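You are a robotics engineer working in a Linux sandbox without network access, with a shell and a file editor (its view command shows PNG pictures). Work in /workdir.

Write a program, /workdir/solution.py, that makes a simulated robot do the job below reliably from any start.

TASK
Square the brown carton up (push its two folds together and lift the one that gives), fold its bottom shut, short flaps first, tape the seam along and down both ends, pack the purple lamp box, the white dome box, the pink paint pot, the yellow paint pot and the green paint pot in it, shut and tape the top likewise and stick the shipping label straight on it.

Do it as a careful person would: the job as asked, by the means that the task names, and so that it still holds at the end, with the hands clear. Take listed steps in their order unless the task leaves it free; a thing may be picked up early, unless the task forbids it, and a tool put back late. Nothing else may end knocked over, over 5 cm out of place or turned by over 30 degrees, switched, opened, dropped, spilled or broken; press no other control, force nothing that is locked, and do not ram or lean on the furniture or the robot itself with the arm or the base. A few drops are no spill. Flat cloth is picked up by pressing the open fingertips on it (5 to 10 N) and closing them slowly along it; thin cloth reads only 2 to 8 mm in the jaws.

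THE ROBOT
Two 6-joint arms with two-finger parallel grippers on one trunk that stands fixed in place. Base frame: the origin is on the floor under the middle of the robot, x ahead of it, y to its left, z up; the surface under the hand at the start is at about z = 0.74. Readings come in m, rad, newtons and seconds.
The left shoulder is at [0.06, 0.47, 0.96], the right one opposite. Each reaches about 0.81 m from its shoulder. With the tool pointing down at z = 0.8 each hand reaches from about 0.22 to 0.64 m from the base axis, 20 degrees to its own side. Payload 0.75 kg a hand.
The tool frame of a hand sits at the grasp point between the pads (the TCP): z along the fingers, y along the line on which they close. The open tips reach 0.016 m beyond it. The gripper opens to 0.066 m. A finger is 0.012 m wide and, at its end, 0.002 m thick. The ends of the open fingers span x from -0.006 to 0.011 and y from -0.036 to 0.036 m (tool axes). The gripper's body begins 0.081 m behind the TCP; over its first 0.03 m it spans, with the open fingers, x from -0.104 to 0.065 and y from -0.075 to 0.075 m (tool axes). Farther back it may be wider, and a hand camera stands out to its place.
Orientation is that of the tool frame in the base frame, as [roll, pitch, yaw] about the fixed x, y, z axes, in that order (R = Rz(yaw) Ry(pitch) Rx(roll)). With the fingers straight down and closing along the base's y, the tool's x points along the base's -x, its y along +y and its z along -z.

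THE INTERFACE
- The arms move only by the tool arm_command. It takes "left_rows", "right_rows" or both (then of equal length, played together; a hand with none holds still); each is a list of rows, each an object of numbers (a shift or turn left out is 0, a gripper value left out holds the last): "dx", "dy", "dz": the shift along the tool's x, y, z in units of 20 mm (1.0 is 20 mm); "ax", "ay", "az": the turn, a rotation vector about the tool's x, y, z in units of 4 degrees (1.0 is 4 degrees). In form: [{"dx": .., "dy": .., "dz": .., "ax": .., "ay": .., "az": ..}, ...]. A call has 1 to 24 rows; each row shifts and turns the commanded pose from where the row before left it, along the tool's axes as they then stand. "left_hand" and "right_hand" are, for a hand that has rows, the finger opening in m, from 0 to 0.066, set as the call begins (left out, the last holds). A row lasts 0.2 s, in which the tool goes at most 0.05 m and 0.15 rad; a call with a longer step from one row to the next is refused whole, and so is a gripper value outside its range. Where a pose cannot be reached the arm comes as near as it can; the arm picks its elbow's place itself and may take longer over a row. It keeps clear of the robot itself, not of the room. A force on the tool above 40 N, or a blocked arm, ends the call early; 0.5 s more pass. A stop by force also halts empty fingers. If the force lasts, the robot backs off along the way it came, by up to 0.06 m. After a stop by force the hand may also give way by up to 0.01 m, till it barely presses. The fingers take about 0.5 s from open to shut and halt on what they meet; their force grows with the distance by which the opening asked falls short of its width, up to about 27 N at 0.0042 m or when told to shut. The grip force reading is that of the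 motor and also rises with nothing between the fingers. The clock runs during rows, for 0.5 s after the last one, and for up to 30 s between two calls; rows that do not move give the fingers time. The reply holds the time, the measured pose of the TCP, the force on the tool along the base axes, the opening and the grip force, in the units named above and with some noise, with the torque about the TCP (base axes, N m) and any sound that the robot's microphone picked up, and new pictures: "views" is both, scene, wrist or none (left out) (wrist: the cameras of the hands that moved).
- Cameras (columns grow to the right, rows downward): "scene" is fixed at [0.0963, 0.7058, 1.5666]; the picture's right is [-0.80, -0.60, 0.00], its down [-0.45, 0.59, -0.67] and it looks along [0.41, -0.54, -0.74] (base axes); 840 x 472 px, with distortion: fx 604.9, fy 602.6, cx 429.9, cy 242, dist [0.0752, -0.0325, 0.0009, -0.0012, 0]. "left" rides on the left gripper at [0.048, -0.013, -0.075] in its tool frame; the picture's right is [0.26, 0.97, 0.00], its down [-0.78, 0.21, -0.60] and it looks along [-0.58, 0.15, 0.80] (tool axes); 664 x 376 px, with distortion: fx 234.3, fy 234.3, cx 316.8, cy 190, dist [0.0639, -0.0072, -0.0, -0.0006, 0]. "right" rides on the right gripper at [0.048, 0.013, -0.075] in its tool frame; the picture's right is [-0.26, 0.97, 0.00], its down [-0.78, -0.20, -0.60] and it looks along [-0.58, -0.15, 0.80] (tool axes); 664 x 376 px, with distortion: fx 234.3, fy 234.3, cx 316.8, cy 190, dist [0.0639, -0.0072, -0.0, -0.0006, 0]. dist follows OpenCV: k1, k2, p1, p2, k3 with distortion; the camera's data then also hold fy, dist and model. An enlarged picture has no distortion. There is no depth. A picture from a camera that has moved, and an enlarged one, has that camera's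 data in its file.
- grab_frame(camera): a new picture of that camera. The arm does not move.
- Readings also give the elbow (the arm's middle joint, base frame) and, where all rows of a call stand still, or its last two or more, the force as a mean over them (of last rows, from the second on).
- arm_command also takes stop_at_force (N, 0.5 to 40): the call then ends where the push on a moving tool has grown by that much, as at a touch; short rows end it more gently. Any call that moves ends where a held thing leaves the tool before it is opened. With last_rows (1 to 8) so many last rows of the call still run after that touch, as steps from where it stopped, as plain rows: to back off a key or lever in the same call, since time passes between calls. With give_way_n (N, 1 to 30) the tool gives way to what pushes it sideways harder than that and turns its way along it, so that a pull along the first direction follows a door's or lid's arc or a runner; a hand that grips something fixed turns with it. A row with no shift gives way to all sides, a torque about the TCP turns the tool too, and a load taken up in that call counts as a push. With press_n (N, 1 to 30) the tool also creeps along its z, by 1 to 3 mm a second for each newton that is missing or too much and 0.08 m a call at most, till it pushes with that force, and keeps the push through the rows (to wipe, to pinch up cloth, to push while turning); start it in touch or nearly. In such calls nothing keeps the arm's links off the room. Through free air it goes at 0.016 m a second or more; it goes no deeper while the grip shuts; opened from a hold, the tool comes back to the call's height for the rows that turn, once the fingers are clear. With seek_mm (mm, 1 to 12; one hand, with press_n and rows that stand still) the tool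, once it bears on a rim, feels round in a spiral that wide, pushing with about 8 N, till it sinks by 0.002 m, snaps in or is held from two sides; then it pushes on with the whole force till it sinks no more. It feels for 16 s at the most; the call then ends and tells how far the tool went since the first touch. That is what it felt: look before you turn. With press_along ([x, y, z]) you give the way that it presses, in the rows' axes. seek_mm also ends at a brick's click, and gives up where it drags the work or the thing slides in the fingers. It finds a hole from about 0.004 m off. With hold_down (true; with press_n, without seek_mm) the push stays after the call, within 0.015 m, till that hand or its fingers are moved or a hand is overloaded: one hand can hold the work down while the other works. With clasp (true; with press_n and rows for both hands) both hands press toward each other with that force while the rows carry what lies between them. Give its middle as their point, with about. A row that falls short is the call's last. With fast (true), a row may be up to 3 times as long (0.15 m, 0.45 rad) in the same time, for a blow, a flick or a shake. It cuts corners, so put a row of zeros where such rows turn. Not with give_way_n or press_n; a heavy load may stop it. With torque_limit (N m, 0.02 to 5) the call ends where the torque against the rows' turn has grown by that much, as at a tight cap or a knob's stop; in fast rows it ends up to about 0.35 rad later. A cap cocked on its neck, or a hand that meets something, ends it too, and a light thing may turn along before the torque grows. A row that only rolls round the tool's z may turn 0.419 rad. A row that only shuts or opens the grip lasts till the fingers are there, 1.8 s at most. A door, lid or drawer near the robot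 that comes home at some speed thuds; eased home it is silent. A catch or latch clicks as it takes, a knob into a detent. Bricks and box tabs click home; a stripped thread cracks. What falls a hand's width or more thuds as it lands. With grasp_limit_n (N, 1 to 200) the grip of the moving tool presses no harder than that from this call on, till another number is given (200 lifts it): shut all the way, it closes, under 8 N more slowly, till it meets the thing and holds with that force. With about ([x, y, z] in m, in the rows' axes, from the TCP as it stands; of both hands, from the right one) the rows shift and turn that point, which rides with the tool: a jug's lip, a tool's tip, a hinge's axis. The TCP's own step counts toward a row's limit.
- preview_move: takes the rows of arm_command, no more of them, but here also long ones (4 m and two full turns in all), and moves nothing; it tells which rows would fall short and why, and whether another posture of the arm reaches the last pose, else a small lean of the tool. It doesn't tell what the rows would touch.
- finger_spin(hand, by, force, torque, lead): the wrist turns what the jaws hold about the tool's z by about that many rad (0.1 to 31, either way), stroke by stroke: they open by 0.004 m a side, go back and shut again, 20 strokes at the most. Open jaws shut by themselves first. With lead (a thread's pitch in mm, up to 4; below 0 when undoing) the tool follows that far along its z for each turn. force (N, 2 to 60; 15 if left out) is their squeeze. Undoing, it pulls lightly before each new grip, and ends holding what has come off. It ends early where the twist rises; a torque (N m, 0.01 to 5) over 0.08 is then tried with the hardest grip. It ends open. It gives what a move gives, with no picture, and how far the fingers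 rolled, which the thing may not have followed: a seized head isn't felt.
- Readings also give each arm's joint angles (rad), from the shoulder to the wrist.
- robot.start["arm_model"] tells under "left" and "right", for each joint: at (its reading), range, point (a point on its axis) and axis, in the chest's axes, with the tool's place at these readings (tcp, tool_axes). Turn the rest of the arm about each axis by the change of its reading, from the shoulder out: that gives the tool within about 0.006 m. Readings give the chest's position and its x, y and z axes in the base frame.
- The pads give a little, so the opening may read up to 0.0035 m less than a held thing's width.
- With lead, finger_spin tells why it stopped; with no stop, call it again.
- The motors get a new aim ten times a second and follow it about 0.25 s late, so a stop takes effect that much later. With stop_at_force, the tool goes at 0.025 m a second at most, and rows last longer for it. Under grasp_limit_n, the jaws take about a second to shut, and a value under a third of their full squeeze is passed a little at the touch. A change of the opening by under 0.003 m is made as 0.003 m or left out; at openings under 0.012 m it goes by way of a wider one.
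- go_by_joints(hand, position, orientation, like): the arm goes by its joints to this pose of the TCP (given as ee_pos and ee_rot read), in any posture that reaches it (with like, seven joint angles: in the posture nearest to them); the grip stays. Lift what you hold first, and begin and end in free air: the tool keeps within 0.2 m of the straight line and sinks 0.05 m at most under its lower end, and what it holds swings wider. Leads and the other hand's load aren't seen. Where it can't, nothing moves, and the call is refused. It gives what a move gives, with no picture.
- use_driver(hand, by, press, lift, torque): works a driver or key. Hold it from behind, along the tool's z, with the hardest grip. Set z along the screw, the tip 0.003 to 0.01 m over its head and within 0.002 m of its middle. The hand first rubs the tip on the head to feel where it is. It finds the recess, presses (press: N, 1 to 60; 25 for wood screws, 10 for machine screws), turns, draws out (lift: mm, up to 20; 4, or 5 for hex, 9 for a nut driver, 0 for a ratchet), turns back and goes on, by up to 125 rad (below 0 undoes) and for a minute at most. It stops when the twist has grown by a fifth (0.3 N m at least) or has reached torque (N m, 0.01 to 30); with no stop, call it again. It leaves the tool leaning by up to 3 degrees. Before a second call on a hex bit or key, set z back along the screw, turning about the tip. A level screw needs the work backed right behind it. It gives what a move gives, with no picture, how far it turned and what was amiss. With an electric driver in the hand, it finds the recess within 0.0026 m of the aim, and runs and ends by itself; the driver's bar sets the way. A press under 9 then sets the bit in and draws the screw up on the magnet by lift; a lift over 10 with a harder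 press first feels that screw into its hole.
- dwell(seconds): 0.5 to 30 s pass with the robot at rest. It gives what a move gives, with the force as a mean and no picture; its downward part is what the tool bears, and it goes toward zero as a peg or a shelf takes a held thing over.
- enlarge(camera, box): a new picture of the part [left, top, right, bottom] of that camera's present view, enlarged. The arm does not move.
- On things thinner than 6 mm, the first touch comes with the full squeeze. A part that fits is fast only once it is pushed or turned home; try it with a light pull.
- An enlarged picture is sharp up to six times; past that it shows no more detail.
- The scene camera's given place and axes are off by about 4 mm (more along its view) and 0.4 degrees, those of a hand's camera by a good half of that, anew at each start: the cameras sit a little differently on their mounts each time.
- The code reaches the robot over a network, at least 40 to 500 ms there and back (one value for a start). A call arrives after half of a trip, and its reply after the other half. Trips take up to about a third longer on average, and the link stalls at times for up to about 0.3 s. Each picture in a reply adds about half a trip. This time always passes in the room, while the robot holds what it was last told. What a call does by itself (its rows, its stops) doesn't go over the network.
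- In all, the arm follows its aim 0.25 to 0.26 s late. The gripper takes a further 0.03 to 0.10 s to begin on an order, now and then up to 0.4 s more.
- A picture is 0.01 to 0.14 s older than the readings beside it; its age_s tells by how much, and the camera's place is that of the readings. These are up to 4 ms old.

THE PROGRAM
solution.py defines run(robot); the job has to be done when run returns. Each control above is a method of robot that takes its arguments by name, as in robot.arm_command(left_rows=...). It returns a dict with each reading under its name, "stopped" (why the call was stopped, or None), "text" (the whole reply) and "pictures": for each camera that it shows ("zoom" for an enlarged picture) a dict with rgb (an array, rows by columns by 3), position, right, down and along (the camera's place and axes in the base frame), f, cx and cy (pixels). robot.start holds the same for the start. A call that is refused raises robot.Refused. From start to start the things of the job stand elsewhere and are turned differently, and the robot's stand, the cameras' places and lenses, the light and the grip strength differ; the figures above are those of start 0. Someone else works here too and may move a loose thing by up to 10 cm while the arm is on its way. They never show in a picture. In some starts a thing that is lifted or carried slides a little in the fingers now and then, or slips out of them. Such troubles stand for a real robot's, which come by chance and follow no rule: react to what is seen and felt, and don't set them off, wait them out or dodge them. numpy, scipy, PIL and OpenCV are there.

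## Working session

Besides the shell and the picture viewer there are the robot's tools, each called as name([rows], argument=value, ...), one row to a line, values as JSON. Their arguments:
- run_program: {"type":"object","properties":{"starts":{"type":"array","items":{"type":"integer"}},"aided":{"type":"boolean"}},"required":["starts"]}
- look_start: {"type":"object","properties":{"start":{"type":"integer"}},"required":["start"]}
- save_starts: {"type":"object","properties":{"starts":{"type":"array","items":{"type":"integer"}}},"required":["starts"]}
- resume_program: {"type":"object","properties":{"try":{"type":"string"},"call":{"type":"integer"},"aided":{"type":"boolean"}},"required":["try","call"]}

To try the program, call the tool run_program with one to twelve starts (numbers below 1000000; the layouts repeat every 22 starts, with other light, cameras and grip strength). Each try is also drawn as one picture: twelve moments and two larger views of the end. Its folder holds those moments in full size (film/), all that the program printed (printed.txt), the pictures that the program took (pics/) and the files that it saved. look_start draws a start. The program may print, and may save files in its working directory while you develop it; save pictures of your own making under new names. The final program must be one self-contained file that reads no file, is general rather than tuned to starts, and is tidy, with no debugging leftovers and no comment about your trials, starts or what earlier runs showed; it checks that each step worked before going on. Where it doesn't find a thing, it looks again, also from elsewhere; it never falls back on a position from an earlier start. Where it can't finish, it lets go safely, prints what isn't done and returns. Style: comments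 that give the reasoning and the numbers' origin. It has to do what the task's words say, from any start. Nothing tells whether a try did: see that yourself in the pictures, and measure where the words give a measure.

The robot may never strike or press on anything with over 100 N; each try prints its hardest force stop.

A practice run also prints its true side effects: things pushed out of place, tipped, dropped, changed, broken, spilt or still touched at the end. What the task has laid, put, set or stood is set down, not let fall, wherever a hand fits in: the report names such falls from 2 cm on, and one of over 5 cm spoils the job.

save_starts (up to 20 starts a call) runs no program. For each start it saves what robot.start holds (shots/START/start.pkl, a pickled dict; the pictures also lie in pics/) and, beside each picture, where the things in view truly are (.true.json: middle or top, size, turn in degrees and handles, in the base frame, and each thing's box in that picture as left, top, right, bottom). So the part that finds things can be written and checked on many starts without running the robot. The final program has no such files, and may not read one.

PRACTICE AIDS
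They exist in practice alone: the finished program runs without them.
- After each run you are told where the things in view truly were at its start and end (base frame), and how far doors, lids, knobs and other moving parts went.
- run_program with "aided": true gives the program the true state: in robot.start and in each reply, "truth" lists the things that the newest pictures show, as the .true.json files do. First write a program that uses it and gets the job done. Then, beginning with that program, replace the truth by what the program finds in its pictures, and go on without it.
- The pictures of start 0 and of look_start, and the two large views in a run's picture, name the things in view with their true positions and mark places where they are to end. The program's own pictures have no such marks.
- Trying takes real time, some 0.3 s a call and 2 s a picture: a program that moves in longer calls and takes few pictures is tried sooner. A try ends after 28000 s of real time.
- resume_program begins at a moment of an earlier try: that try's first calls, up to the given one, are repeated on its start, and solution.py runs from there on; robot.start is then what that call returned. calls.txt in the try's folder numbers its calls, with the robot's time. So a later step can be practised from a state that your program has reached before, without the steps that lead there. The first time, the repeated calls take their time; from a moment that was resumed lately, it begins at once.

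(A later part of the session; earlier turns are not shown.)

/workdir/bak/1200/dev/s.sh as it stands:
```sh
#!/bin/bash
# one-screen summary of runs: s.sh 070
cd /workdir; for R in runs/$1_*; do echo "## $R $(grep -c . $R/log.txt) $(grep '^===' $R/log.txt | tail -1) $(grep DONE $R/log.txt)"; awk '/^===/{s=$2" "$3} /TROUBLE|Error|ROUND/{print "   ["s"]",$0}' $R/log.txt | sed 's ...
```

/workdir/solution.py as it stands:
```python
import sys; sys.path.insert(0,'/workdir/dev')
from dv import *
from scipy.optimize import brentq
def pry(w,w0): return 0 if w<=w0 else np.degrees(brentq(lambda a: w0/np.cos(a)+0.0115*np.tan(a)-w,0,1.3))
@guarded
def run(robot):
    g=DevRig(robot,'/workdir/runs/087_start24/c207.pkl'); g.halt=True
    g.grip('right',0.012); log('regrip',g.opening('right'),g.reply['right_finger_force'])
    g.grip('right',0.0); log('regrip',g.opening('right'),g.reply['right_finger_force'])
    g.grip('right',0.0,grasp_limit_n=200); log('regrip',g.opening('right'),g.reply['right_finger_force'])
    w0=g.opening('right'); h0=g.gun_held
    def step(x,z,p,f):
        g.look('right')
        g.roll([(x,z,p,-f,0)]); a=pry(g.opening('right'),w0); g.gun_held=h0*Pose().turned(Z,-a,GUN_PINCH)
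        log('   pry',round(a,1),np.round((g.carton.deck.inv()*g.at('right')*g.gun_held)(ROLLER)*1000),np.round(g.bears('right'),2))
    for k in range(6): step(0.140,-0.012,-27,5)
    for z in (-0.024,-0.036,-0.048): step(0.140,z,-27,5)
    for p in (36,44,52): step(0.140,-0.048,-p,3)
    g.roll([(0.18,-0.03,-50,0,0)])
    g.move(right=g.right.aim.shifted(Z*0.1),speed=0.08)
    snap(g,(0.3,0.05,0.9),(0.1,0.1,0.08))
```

```bash
cd /workdir; cat src/l_tape.py src/m_label.py
```

```text
# ------------------------------------------------------------------- taping

# Parts of the gun's outline that the right camera sees while holding it: the handle's end and sides and
# the hub's rim, each with the width over which it is sampled, and its weight.
HUB = circle(35, 9.3, 26, 35.5, np.arange(110, 251, 8))
GUN_MARKS = [(np.array([(-0.151, y, 0.016, -1, 0, 0, 0) for y in np.linspace(-0.024, -0.011, 6)]), 0.004, 1),
             (np.array([(x, y, 0.014, 0, k, 0, 0) for x in (-0.14, -0.12, -0.1) for y, k in ((-0.0285, -1), (-0.006, 1))]), 0.002, 0.5),
             (HUB, 0.0015, 1)]
RIM = vec(0.140, -0.062, -0.029)         # where the roller's rim meets the table as the gun is rolled up
START = (-0.158, -0.026, -157, 0, 0)


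class Taping(Folding):

    def gun_on_deck(self, x, z, pitch):
        """The gun's pose with its roller's axis at x, z of the deck and its nose `pitch` degrees up."""
        R = turn(Y, pitch) @ np.c_[-X, Z, Y]
        return self.carton.deck * Pose(np.stack(np.broadcast_arrays(x, 0 * x, z), -1) - R @ ROLLER, R)

    def gun_track(self, stops, q):
        """Joint angles that lead the roller from stop to stop, and the push at each."""
        stops, track = np.array(stops, float), []
        fine = np.concatenate([stops[:1]] + [
            np.linspace(a, b, int(np.max(np.abs(b - a)[:3] / (0.012, 0.012, 5))) + 2)[1:] for a, b in zip(stops, stops[1:])])
        for x, z, pitch in fine[:, :3]:
            q = self.right.solve(self.gun_on_deck(x, z, pitch) * self.gun_held.inv(), q)
            track.append(q)
        return np.array(track), fine[:, 3:] @ self.carton.deck.R.T[[0, 2]]

    def gun_sweep(self, stops, q):
        return self.sweep("right", self.gun_track(stops, q)[0][::-3], 0.022, placed(self.gun_held, GUN))

    def pry(self):
        """How many degrees the gun is levered round between the pads, which forces them apart. They are 12.5 mm wide."""
        opening = self.opening("right")
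        self.handle_width = min(self.handle_width, opening)
        angle = np.degrees(np.arccos(self.handle_width / np.hypot(opening, 0.0125)) - np.arctan2(0.0125, opening))
        return angle if angle > 2.5 else 0.0

    def roll(self, stops, speed=0.03):
        """Lead the roller on through stops. Tells where it then is on the deck."""
        track, pushes = self.gun_track([self.stop] + stops, self.right.q)
        self.heard, self.stop = "", stops[-1]
        self.move(right=[self.right.pressing(q, push, self.gun_held(ROLLER)) for q, push in zip(track, pushes)][1:],
                  speed=speed, spin=15, hold=1)
        roll(self, np.round(self.stop, 3))
        self.holds("right", "gun")
        # The near wall levers the gun's nose down in the jaws; the top and the far wall lever it up.
        if any(self.stop[3:]):
            self.levered = -1 if self.stop[3] < 0 else 1
        self.hold_gun(self.gun_seat * Pose().turned(Z, self.levered * self.pry(), GUN_PINCH))
        return (self.carton.deck.inv() * self.at("right") * self.gun_held)(ROLLER)

    def hold_gun(self, pose):
        self.gun_held = pose
        self.right.load, self.right.weight = placed(pose, GUN), (4.3, pose((0.015, -0.003, -0.002)))

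    def see_gun(self):
        """Find how the gun has drooped and slid in the jaws, by its red hub and the far end of its handle."""
        self.holds("right", "gun")
        view = self.look("right")
        droop, slide, aside, sense = grid(np.arange(-12, 48), np.arange(-7, 8) * 0.002, np.arange(-2, 3) * 0.0015, [-1, 1])
        seats = GUN_GRIP.inv() * Pose(np.outer(slide, X)).turned(Y, droop, GUN_PINCH)
        poses = seats * Pose().turned(Z, sense * self.pry(), GUN_PINCH)
        image, seen = likeness(view, "gun"), self.at("right") * poses * Pose(np.outer(aside, Y))
        fits = sum(weight * contrast(view, [image], outline, seen, width) for outline, width, weight in GUN_MARKS)
        best = fits.argmax()
        log("see gun", round(fits[best], 2), droop[best], slide[best], aside[best], sense[best] * self.pry())
        # A true fit scores about 2, a false one up to 0.7.
        if fits[best] > 0.9:
            self.gun_seat, self.levered = seats[best], sense[best]
            self.hold_gun(poses[best])
        self.held("right", "gun", "seen")

    def plan_gun(self, gun):
        """The posture over the lying gun, and the hand's poses on it and as it is rolled up on edge.

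        Lifted flat, the gun would twist in all but the strongest grip; so its roller stays on the table meanwhile."""
        # The wrist stays bent upward, as in taping. For that the forearm's roll has to be off its stop, so the fingers come aslant.
        slant, swing = grid(np.arange(0, 21), [0, -0.15, -0.3, -0.45, -0.6])
        # The shoulder cannot lift the gun further out than 0.55 m, so it is drawn in meanwhile.
        draw, grip = np.clip(np.linalg.norm((gun.p - SHOULDER["right"])[:2]) - 0.5, 0, 0.08), self.gun_held.inv()
        on = gun * Pose().turned(X, slant, GUN_PINCH) * grip
        rolled = [gun * Pose(np.outer((angle / 70) ** 2, -X * draw)) * Pose().turned(X, angle, RIM).turned(Y, angle ** 2 / 330, RIM)
                  .turned(Z, swing * (angle - slant), RIM) * grip for angle in np.maximum(slant, np.c_[[0, 25, 40, 55, 70]])]
        steps, room = stack([on * Pose(-Z * 0.08), on, *rolled, rolled[-1].shifted(Z * 0.05)]), self.obstacles("right", ["gun"])[1:]
        bare, laden = (self.gaps("right", room, 0.04, load) for load in ((), placed(self.gun_held, GUN)))
        i, track, cost = best_track(
            self.right, steps, lambda q, k: np.where(q[:, 4] < 0, crowding(bare(q)) + (k > 2 and crowding(laden(q), -0.01)), np.inf), slant - swing)
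        log("gun", slant[i], swing[i], round(cost, 1), track[1], track[-1])
        return track, [steps[i, k] for k in range(1, len(track))]

    def take_gun(self):
        arm, planned, self.gun_held = self.right, self.things["gun"], GUN_GRIP.inv()
        track, way = self.plan_gun(planned)
        self.go("right", track[0], 0.05)
        take = self.see_thing("gun", "right") * way[0]
        # The fingers come down well behind the roll, and from there its hub shows just how far to go on.
        back = planned.R @ (-0.008 * X)
        self.move(right=[take.shifted(back) * Pose(-Z * 0.05), take.shifted(back)], speed=0.08)
        self.settle("right")
        view, shifts = self.look("right"), np.stack(grid(np.arange(-16, 17) * 0.0005, np.arange(-8, 9) * 0.001, [0]), -1)
        fits = contrast(view, [likeness(view, "gun")], HUB, self.things["gun"] * Pose(shifts), 0.001)
        log("hub", fits.max(), shifts[fits.argmax()])
        if fits.max() < 0.25:
            raise Trouble("the gun was moved")
        gun = self.things["gun"] * Pose(shifts[fits.argmax()])
        way = [gun * planned.inv() * pose for pose in way]
        self.move(right=way[0], speed=0.03)
        self.settle("right")
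        self.grip("right", 0.0)
        self.move(right=way[1], speed=0.02)
        self.holds("right", "gun")
        self.held("right", "gun", "gripped")
        self.taken = (self.things.pop("gun"), track[0], track[1])
        if not self.gun_home or (self.gun_home.gap(gun)[0] > 0.04 and "gun" not in self.fallen):
            self.gun_home = gun
        arm.carried, arm.trim = "gun", np.zeros(6)
        self.gun_seat, self.levered, self.handle_width = self.gun_held, -1, 0.0222
        self.hold_gun(self.gun_seat)
        self.move(right=way[2:], speed=0.06, spin=25)

    def put_gun_back(self):
        arm = self.right
        self.see_gun()
        track, way = self.plan_gun(self.gun_home)
        self.go("right", track[-1])
        self.holds("right", "gun")
        self.move(right=way[-2:0:-1], speed=0.06, spin=25)
        self.held("right", "gun", "down")
        arm.unload()
        self.things["gun"], self.gun_held = self.gun_home, GUN_GRIP.inv()
        self.move(right=way[0], speed=0.02, widths={"right": self.opening("right") + 0.008})
        self.grip("right", 0.05)
        self.move(right=way[0] * Pose(-Z * 0.07), speed=0.08)

    def start_strip(self):
        """Press the roller on the far wall till the tape is heard to run off. Tells the wall's place and the push."""
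        self.stop = START
        self.save("pre")
        self.roll([START])
        for k, force in enumerate((5, 7, 9, 11)):
            x = self.roll([(-0.136, -0.026 + 0.002 * k + dz, -157, force, 0) for dz in (0, 0.004)])[0]
            if "rip" in self.heard:
                return np.clip(x, -0.142, -0.13), force
        self.roll([START])
        raise Trouble("the tape does not take")

    def run_tape(self, stops, speed=0.03):
        """Roll on with the tape stuck down. It tears where the roller goes far without pressing it on."""
        place = self.roll(stops, speed)
        if "snap" in self.heard:
            raise Trouble("the tape tore")
        return place

    def lay_tail(self, z):
        """Take the roller round the near corner and down the wall. Tells the place that it was last aimed at."""
        # It has to come at the wall below the corner, or it rides up over it.
        high = self.run_tape([(0.128, z + 0.002, -62, 0, 0), (0.146, 0.008, -42, 0, 0), (0.148, -0.014, -27, 0, 0)])[2] + 0.014
        x, z = 0.139, -0.014 - np.clip(high, -0.006, 0.015)
        self.save("air")
        # The hand has to stay above the platform, so the wall has a long lever on the gun, and a weak grip gives way.
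        # It grows firmer as it does so: the hand turns on after the gun until the push holds.
        for _ in range(9):
            before = x, self.pry()
            x = np.clip(self.run_tape([(x, z, -27, -6, 0)])[0], 0.126, 0.155)
            if abs(x - before[0]) < 0.003 and self.pry() - before[1] < 1.5:
                break
        self.run_tape([(x, z - 0.016, -27, -6, 0)])
        self.run_tape([(x, -0.046, -27, -6, 0)])
        return x, -0.046

    def cut_strip(self, x, z):
        """Tip the gun forward on the near wall till its blade is heard to part the tape."""
        for force in (3.5, 6):
            for pitch in (44, 52, 58, 64):
                a = np.radians(pitch)
                self.roll([(x + max(0, 0.025 * np.sin(a) - 0.011 * np.cos(a) - 0.012), z, -pitch, -force, 0)])
                if "snap" in self.heard:
                    self.roll([(x + 0.035, z + 0.01, -pitch, 0, 0)])
                    return
            self.roll([(x, z, -27, -6, 0)])
        raise Trouble("the tape was not cut")

    def lay_strip(self):
        """Lay one strip from down the far end, along the seam, to down the near end, and cut it."""
        middle = (-0.03, 0.012, -90, 0, 0)
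        first = [START, (-0.136, -0.007, -157, 0, 0), (-0.124, 0.02, -130, 0, 0), (-0.105, 0.012, -105, 0, 0), middle]
        second = [middle, (0.116, 0.012, -76, 0, 0), (0.146, 0.008, -42, 0, 0),
                  (0.136, -0.014, -27, 0, 0), (0.136, -0.046, -27, 0, 0), (0.15, -0.046, -60, 0, 0)]
        q = min(postures("right", self.gun_on_deck(np.array(START[0]), *START[1:3]) * GUN_GRIP), key=lambda q: q[4])
        self.hold_down("left", [(x, 0, 0) for x in (0.05, 0.065, 0.08, 0.095)], OPEN, 18, self.gun_sweep(first, q), 0.075)
        self.note("hold")
        self.take_gun()
        self.go("right", self.gun_track([START], q)[0][0])
        self.see_gun()
        if self.gun_seat.gap(GUN_GRIP.inv())[1] > 10:
            raise Trouble("the gun has twisted in the jaws")
        self.move(right=self.gun_track(first + second, q)[0][0], speed=0.05)
        x, force = self.start_strip()
        self.run_tape([(x, -0.007, -157, force, 0), (x, 0.008, -145, 5, 0)])
        self.run_tape([(x + 0.012, 0.021, -128, 0, 0), (x + 0.028, 0.019, -108, 0, 0)])
        z = np.clip(self.run_tape([(x + 0.034, 0.012, -98, 0, -10)])[2], 0.008, 0.014)
        self.run_tape([(-0.06, z, -90, 0, -10), (-0.03, z, -90, 0, -10)], 0.04)
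        # The strip holds the flaps by now, so the left hand can step aside and only keep the carton from sliding.
        self.let_go("left")
        self.hold_down("left", [(x, y, 0) for x in (0.02, 0.05, 0.08) for y in (-0.052, -0.064)], 0.0, 16,
                       self.gun_sweep(second, self.right.q), 0.03, loose=False)
        self.note("hold2")
        self.save("hop")
        self.run_tape([(0.03, z, -86, 0, -10), (0.07, z, -82, 0, -10)], 0.04)
        self.run_tape([(0.116, z, -76, 0, -9)], 0.04)
        self.cut_strip(*self.lay_tail(z))
        self.move(right=self.right.aim.shifted(Z * 0.07), speed=0.08)
        self.let_go("left")
        self.park("left")
        self.put_gun_back()

    def tape(self):
        flaps = [(wall, self.carton.end_up) for wall in LONG_WALLS]
        try:
            self.lay_strip()
        except Trouble:
            self.carton = self.carton.folded(dict.fromkeys(flaps, 53))
            raise
        self.carton = self.carton.folded(dict.fromkeys(flaps, 80))            # to be seen
        self.park("right")
        self.see_carton()
        if min(self.long_flaps()) < 72:
            raise Trouble("the tape does not hold the flaps")
        self.carton = self.carton.folded(dict.fromkeys(flaps, 90))
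        self.carton.opened = SQUARE


# ---------------------------------------------------------------- the label

class Labelling(Taping):

    def plan_label(self):
        """The left hand's grip on the label's free end, and its tracks to take the label and to lay it."""
        label, deck, found = self.things["label"], self.carton.deck, []
        on_feeder = self.gaps("left", self.obstacles("left", ["label"], other_arm=False), 0.03, tips=2)
        on_carton = self.gaps("left", self.obstacles("left", ["label"], other_arm=False), 0.002, tips=3)
        for tilt, skew, roll in zip(*grid([25, 32, 40], [-30, -15, 0, 15, 30], [0, 180])):
            R = turn(Z, skew) @ turn(X, -tilt) @ axes_zy(Y, Z) @ turn(Z, roll)
            grip = tip_at(vec(0, -0.057 + 0.017, 0), R)
            take = (label * grip)[None]
            x, y = grid([0.0, 0.02], [-0.043, 0.043])
            lay = deck * Pose(np.c_[x, y, 0 * x + 0.009], turn(Z, 90)) * grip
            try:
                _, pick, one = best_track(self.left, stack([take.shifted(-0.04 * label.R[:, 1]), take, take.shifted(Z * 0.06)]),
                                          lambda q, k: crowding(on_feeder(q), 0.001, 0.01))
                i, put, two = best_track(self.left, stack([lay.shifted(Z * 0.1), lay]), lambda q, k: crowding(on_carton(q), 0.0, 0.004),
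                                         50 * x, near=pick[0])
                found.append((one + two + (skew / 20) ** 2 + (tilt - 25) / 10, grip, pick, put, lay[i]))
                log("  label", tilt, skew, roll, round(one, 2), round(two, 2), x[i], y[i])
            except Trouble:
                pass
        if not found:
            raise Trouble("the label cannot be reached")
        return min(found, key=lambda f: f[0])[1:]

    def label(self):
        if "label" not in self.things:
            self.things["label"] = self.search("label", self.things["feeder"])
        grip, pick, put, lay = self.plan_label()
        deck, goal = self.carton.deck, lay * grip.inv()
        self.go("left", pick[0], 0.03)
        shift = self.see_thing("label", "left")
        ready, take = (shift * forward("left", q) for q in pick[:2])
        for pose in (ready, take):
            self.move(left=pose, speed=0.05)
            self.settle("left")
        self.grip("left", 0.0)
        self.held("left", "label", "gripped")
        inward = self.things.pop("label").R[:, 1]
        self.move(left=take.shifted(0.02 * Z - 0.01 * inward), speed=0.03)
        self.move(left=take.shifted(0.09 * Z - 0.03 * inward), speed=0.05)
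        self.held("left", "label", "lifted")
        self.left.load = [block((-38, 38), (-40, 57), (-60, 0), grip.inv())]
        self.go("left", put[0])
        self.left.load = []
        self.held("left", "label", "over")
        # The label is too thin to be felt, but it can be seen to have left its feeder.
        feeder = self.things["feeder"]
        seen = find_thing("label", [self.look("scene", Slab(feeder, (0.08, 0.09, 0.02)).corners())], feeder)
        if seen and seen.gap(feeder)[0] < 0.03:
            self.things["label"] = seen
            raise Trouble("the label is still on its feeder")
        self.save("over")
        # It hangs down by about 45 degrees: its far end touches first, and the rest is swung down about that end.
        arc = [lay.shifted(deck.R @ vec(0.097 * (np.cos(a) - 1), 0, 0.097 * np.sin(a) - 0.009 * a)) for a in np.radians([55, 46, 35, 25, 15, 7, 0])]
        self.move(left=arc[0], speed=0.06)
        self.settle("left")
        self.move(left=arc[1:], speed=0.04)
        self.held("left", "label", "laid")
        x, y, _ = deck.inv()(goal.p)
        self.press_on("right", deck, [(x - 0.035, y, 0)], 0.0, 8, self.sweep("left", self.left.q, 0.02), 0.03, self.carton)
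        self.grip("left", 0.012)
        self.move(left=lay.shifted(deck.R @ vec(0.04, 0, 0.004)), speed=0.03)
        self.move(left=lay.shifted(deck.R @ vec(0.06, 0, 0.055)), speed=0.06)
        self.park("left")
        for along in (0, 0.038):
            self.let_go("right")
            self.press_on("right", deck, [(x + along, y, 0)], 0.0, 8, [], 0.025, self.carton)
        self.let_go("right")
        self.park("right")
        self.held("left", "label", "stuck")
        expected = deck * Pose((x, y, 0.001), turn(Z, 90))
        seen = find_thing("label", [self.look("scene", Slab(deck, (0.14, 0.11, 0.01)).corners())], expected)
        log("label", seen and (np.round(deck.inv()(seen.p) * 1000), seen.gap(expected)))
        if not seen or seen.gap(expected)[0] > 0.04:
            raise Trouble("the label is not on the carton")
        self.packed["label"] = deck.inv() * seen
        if seen.gap(expected)[1] > 5:
            print(f"Not done well: the label is {seen.gap(expected)[1]:.0f} degrees askew.")
```

```bash
cd /workdir; cat dev/r.sh; cat dev/g.sh; cat dev/l.sh; cat dev/s.sh; dev/r.sh 084_start24 158 4 7; cat solution.py
```

```text
#!/bin/bash
# r.sh RUN CALL FIRST [LAST] [HALT]: solution.py = resume script
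cat > /workdir/solution.py <<F
import sys; sys.path.insert(0,'/workdir/dev')
from dv import *
@guarded
def run(robot):
    g=DevRig(robot,'/workdir/runs/$1/c$2.pkl'); g.halt=${5:-True}
    work(g,$3,${4:-99})
F
#!/bin/bash
# taping log of a run
cd /workdir; R=${1:-$(ls -d runs/* | tail -1)}; echo $R $(date +%T)
grep "roller\|heard\|DROOP\|^see gun\|^gun\|^hub\|TROUBLE\|Error\|stopped" $R/log.txt | sed 's/np.float64//g; s/array//g; s/ w=0.02[0-9]* C=/ C=/; s/ t=[0-9.]*//; s/  */ /g; s/ h=\[[^]]*\]//; s/ call [0-9]* None//' | cut -c1-${W:-150}
#!/bin/bash
# compact log of a run (default: newest)
cd /workdir; R=${1:-$(ls -d runs/* | tail -1)}; echo $R $(date +%T)
sed 's/ eq=.*//; s/ a=\[[^]]*\]//; s/np.float64//g; s/array//g' $R/log.txt | grep -v '^  carry\|^  turn\|^  label\|^lay ' | cut -c1-${W:-170}
#!/bin/bash
# one-screen summary of runs: s.sh 070
cd /workdir; for R in runs/$1_*; do echo "## $R $(grep '^===' $R/log.txt | tail -1) $(grep '^DONE' $R/log.txt | cut -c1-22) $(grep '^label' $R/log.txt | sed 's/np.float64//g; s/array//g' | cut -c1-70)"; awk '/^===/{s=$2" "$3} /^TROUBLE|Error|^dv\./{print "   ["s"]",$0}' $R/log.txt | sed 's/np.float64//g' | cut -c1-${W:-170} | uniq | head -${N:-6}; done
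import sys; sys.path.insert(0,'/workdir/dev')
from dv import *
@guarded
def run(robot):
    g=DevRig(robot,'/workdir/runs/084_start24/c158.pkl'); g.halt=True
    work(g,4,7)
```

resume_program(try="084_start24", call=158, aided=true)

```text
start 24: the program ran to its end; ended at 706 s after 116 calls; force stops 0; side effects: none; picture: runs/089_start24/film.png
truly, at the start (base frame, m): brown carton middle [0.37, 0.013, 0.742], turned -81.0 degrees; purple lamp box middle [0.306, -0.344, 0.756], turned -106.0 degrees; brown carton inside top [0.325, 0.006, 0.828], turned -81.0 degrees; white dome box middle [0.304, -0.583, 0.76], turned -85.0 degrees; pink paint pot middle [0.445, 0.306, 0.76], turned 92.0 degrees; yellow paint pot middle [0.284, 0.485, 0.76], turned -89.0 degrees; green paint pot middle [0.377, 0.206, 0.76], turned -167.0 degrees; shipping label middle [0.587, 0.2, 0.815], turned -65.0 degrees; brown carton back bottom flap middle [0.304, -0.17, 0.752], turned to 0.0 degrees (shut 90.0, open 0.0); brown carton back wall middle [0.397, -0.155, 0.752], turned to 178.0 degrees (shut 90.0, open 0.0); brown carton left top flap middle [0.453, 0.062, 0.749], turned to 0.0 degrees (shut 90.0, open 0.0); brown carton front bottom flap middle [0.277, -0.002, 0.742], turned to 0.0 degrees (shut 90.0, open 0.0); brown carton left wall middle [0.364, 0.048, 0.749], turned to 2.0 degrees (shut 90.0, open 0.0); brown carton left bottom flap middle [0.275, 0.033, 0.749], turned to 0.0 degrees (shut 90.0, open 0.0); label feeder middle [0.61, 0.211, 0.777], turned -65.0 degrees; brown carton back top flap middle [0.489, -0.139, 0.752], turned to 0.0 degrees (shut 90.0, open 0.0)
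truly, at the end (base frame, m): brown carton middle [0.445, 0.051, 0.792], turned -42.0 degrees; purple lamp box middle [0.286, -0.382, 0.756], turned -90.0 degrees; brown carton inside top [0.386, -0.014, 0.748], turned -42.0 degrees; white dome box middle [0.304, -0.583, 0.76], turned -85.0 degrees; pink paint pot middle [0.445, 0.306, 0.76], turned 92.0 degrees; yellow paint pot middle [0.284, 0.485, 0.76], turned -89.0 degrees; green paint pot middle [0.315, 0.346, 0.76], turned -157.0 degrees; shipping label middle [0.587, 0.2, 0.815], turned -65.0 degrees; red tape gun middle [0.506, -0.334, 0.769], turned 23.0 degrees; brown carton back top flap middle [0.331, -0.081, 0.886], turned to 0.0 degrees (shut 90.0, open 0.0); brown carton right top flap middle [0.478, -0.097, 0.882], turned to -0.0 degrees (shut 90.0, open 0.0); brown carton back wall middle [0.331, -0.081, 0.792], turned to 91.6 degrees (shut 90.0, open 0.0); brown carton right wall middle [0.478, -0.097, 0.792], turned to 88.4 degrees (shut 90.0, open 0.0)
truly, parts that move: brown carton back bottom flap turns from 90 (shut) to 0 (open) degrees: 0 at the start, 0 to 90.4 on the way, 90.1 at the end; brown carton back wall turns from 90 (shut) to 0 (open) degrees: 178 at the start, 91.5 to 178 on the way, 91.6 at the end; brown carton left top flap turns from 90 (shut) to 0 (open) degrees: 0 at the start, 0 to 22.1 on the way, 5.2 at the end; brown carton front bottom flap turns from 90 (shut) to 0 (open) degrees: 0 at the start, 0 to 90.4 on the way, 90.2 at the end; brown carton left wall turns from 90 (shut) to 0 (open) degrees: 2 at the start, 2 to 88.5 on the way, 88.4 at the end; brown carton left bottom flap turns from 90 (shut) to 0 (open) degrees: 0 at the start, 0 to 93.5 on the way,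 90 at the end; brown carton back top flap turns from 90 (shut) to 0 (open) degrees: 0 at the start, -2.4 to 1.2 on the way, 0 at the end; brown carton right bottom flap turns from 90 (shut) to 0 (open) degrees: 93 at the start, 90 to 93 on the way, 90 at the end
```

```bash
cd /workdir; dev/g.sh | head -60; dev/s.sh 089
```

```text
runs/089_start24 15:49:53
gun 9 0.0 10.8 [ 0.1893 0.5823 1.7295 -2.928 -0.8222 -0.0239] [-0.2723 0.7885 1.4014 -2.0985 -1.7021 -0.4545]
hub 0.6914326879713271 [-0.001 -0.002 0. ]
 DROOP gripped n=175/175 2.7 yaw 11.2 c=[-5. -0. -2.] tilt=2 w=0.0232 ff=20.0 model=[0. 0. 0.]
see gun 2.11 1 0.004 -0.0015 -0.0
 DROOP seen n=179/179 1.1 yaw 10.4 c=[ 2. -1. 4.] tilt=90 w=0.0218 ff=17.6 model=[0. 1. 0.]
 [-158 -26 -157 0 0] n=181 roller=[-159 2 -27] true=[-160 5 -26] pitch=-157 pry=0 dr=0 c=[-1 0 4] t6=0.05 w=21.8 ff=18 C=[321 -85]
 [-136 -22 -157 5 0] n=182 roller=[-131 2 -24] true=[-133 4 -26] pitch=-158 pry=1 dr=1 c=[-2 0 3] t6=-0.00 w=21.8 ff=18 C=[321 -85]
 ['heard: rip']
 [-136 -20 -157 7 0] n=183 roller=[-131 2 -23] true=[-133 4 -24] pitch=-158 pry=1 dr=0 c=[-2 -1 3] t6=-0.12 w=21.8 ff=18 C=[321 -85]
 [-131 8 -145 5 0] n=184 roller=[-124 3 5] true=[-132 4 -8] pitch=-146 pry=5 dr=1 c=[-3 2 3] t6=-0.08 w=22.8 ff=20 C=[321 -85]
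 [-103 19 -108 0 0] n=186 roller=[-101 2 14] true=[-93 2 20] pitch=-108 pry=-3 dr=1 c=[ 0 -2 3] t6=-0.01 w=21.8 ff=17 C=[321 -85]
 ['heard: rip']
 [-97 12 -98 0 -10] n=187 roller=[-101 1 11] true=[-99 5 13] pitch=-97 pry=-1 dr=-0 c=[0 0 4] t6=0.24 w=21.8 ff=18 C=[321 -85]
 ['heard: rip, rip']
 [-30 11 -90 0 -10] n=188 roller=[-35 -2 10] true=[-30 2 13] pitch=-89 pry=-2 dr=-0 c=[-1 0 3] t6=0.21 w=22.0 ff=18 C=[321 -84]
 ['heard: rip']
 ['heard: rip, rip']
 [ 70 11 -82 0 -10] n=194 roller=[63 -2 10] true=[63 2 12] pitch=-81 pry=-0 dr=-1 c=[-2 1 3] t6=-0.09 w=21.8 ff=18 C=[321 -84]
 ['heard: rip']
 [116 11 -76 0 -9] n=195 roller=[110 -2 9] true=[108 1 12] pitch=-75 pry=0 dr=-0 c=[-2 2 2] t6=-0.18 w=21.8 ff=17 C=[321 -84]
 ['heard: rip']
 [148 -14 -27 0 0] n=198 roller=[147 1 -17] true=[148 2 -15] pitch=-27 pry=-0 dr=-0 c=[-1 2 0] t6=0.01 w=21.8 ff=17 C=[321 -84]
 [139 -11 -27 -6 0] n=199 roller=[128 0 -11] true=[142 1 -26] pitch=-25 pry=-7 dr=-0 c=[ 2 -3 1] t6=0.24 w=23.3 ff=20 C=[321 -84]
 [141 -11 -27 -6 0] n=200 roller=[131 0 -12] true=[142 2 -27] pitch=-25 pry=-6 dr=-1 c=[ 4 -4 0] t6=0.30 w=25.0 ff=21 C=[321 -84]
 ['heard: rip']
 [143 -11 -27 -6 0] n=201 roller=[137 1 -15] true=[143 4 -24] pitch=-26 pry=-4 dr=-1 c=[ 3 -2 1] t6=0.44 w=25.9 ff=21 C=[321 -84]
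 ['heard: rip']
 [143 -11 -27 -6 0] n=202 roller=[139 0 -16] true=[142 2 -22] pitch=-27 pry=-2 dr=-0 c=[ 2 -2 1] t6=0.57 w=26.6 ff=21 C=[321 -84]
 [143 -11 -27 -6 0] n=203 roller=[140 1 -14] true=[142 4 -22] pitch=-26 pry=-3 dr=-1 c=[ 4 -1 1] t6=0.52 w=27.5 ff=21 C=[321 -84]
 [145 -11 -27 -6 0] n=204 roller=[143 1 -16] true=[142 5 -20] pitch=-27 pry=-1 dr=-1 c=[ 4 -2 1] t6=0.70 w=27.8 ff=21 C=[321 -84]
 ['heard: rip']
 [144 -27 -27 -6 0] n=205 roller=[143 1 -26] true=[143 5 -30] pitch=-26 pry=-1 dr=-1 c=[ 3 -1 1] t6=0.35 w=28.0 ff=21 C=[321 -85]
 ['heard: rip']
 [144 -46 -27 -6 0] n=206 roller=[144 0 -44] true=[142 6 -47] pitch=-26 pry=-0 dr=-2 c=[ 4 -1 2] t6=0.35 w=28.0 ff=21 C=[321 -85]
 [144 -46 -44 -4 0] n=207 roller=[144 1 -49] true=[143 5 -51] pitch=-43 pry=-0 dr=-1 c=[ 3 -1 2] t6=0.38 w=28.1 ff=21 C=[321 -85]
 ['heard: snap']
 [145 -46 -52 -4 0] n=208 roller=[145 3 -49] true=[143 7 -50] pitch=-51 pry=0 dr=-1 c=[2 0 1] t6=0.23 w=28.2 ff=21 C=[321 -85]
 [179 -36 -52 0 0] n=209 roller=[177 3 -41] true=[167 4 -40] pitch=-52 pry=3 dr=-0 c=[3 2 1] t6=-0.10 w=27.0 ff=21 C=[321 -85]
see gun 1.34 0 0.008 -0.0015 -17.77462511897418
 DROOP seen n=213/213 0.5 yaw -7.7 c=[ 12. -13. -0.] tilt=90 w=0.0269 ff=21.0 model=[ 0. 0. -17.8]
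gun 9 0.0 10.8 [ 0.1736 0.5686 1.7591 -2.925 -0.8098 -0.3593] [-0.2847 0.783 1.4191 -2.1112 -1.7082 -0.7826]
 DROOP down n=217/217 4.8 yaw 11.0 c=[ 2. 2. -4.] tilt=8 w=0.0218 ff=17.3 model=[ 0. 0. -17.8]
## runs/089_start24 === 6 stand_up 1 n 251 clock 661.1 DONE 704.8 cpu 38.2018 
```

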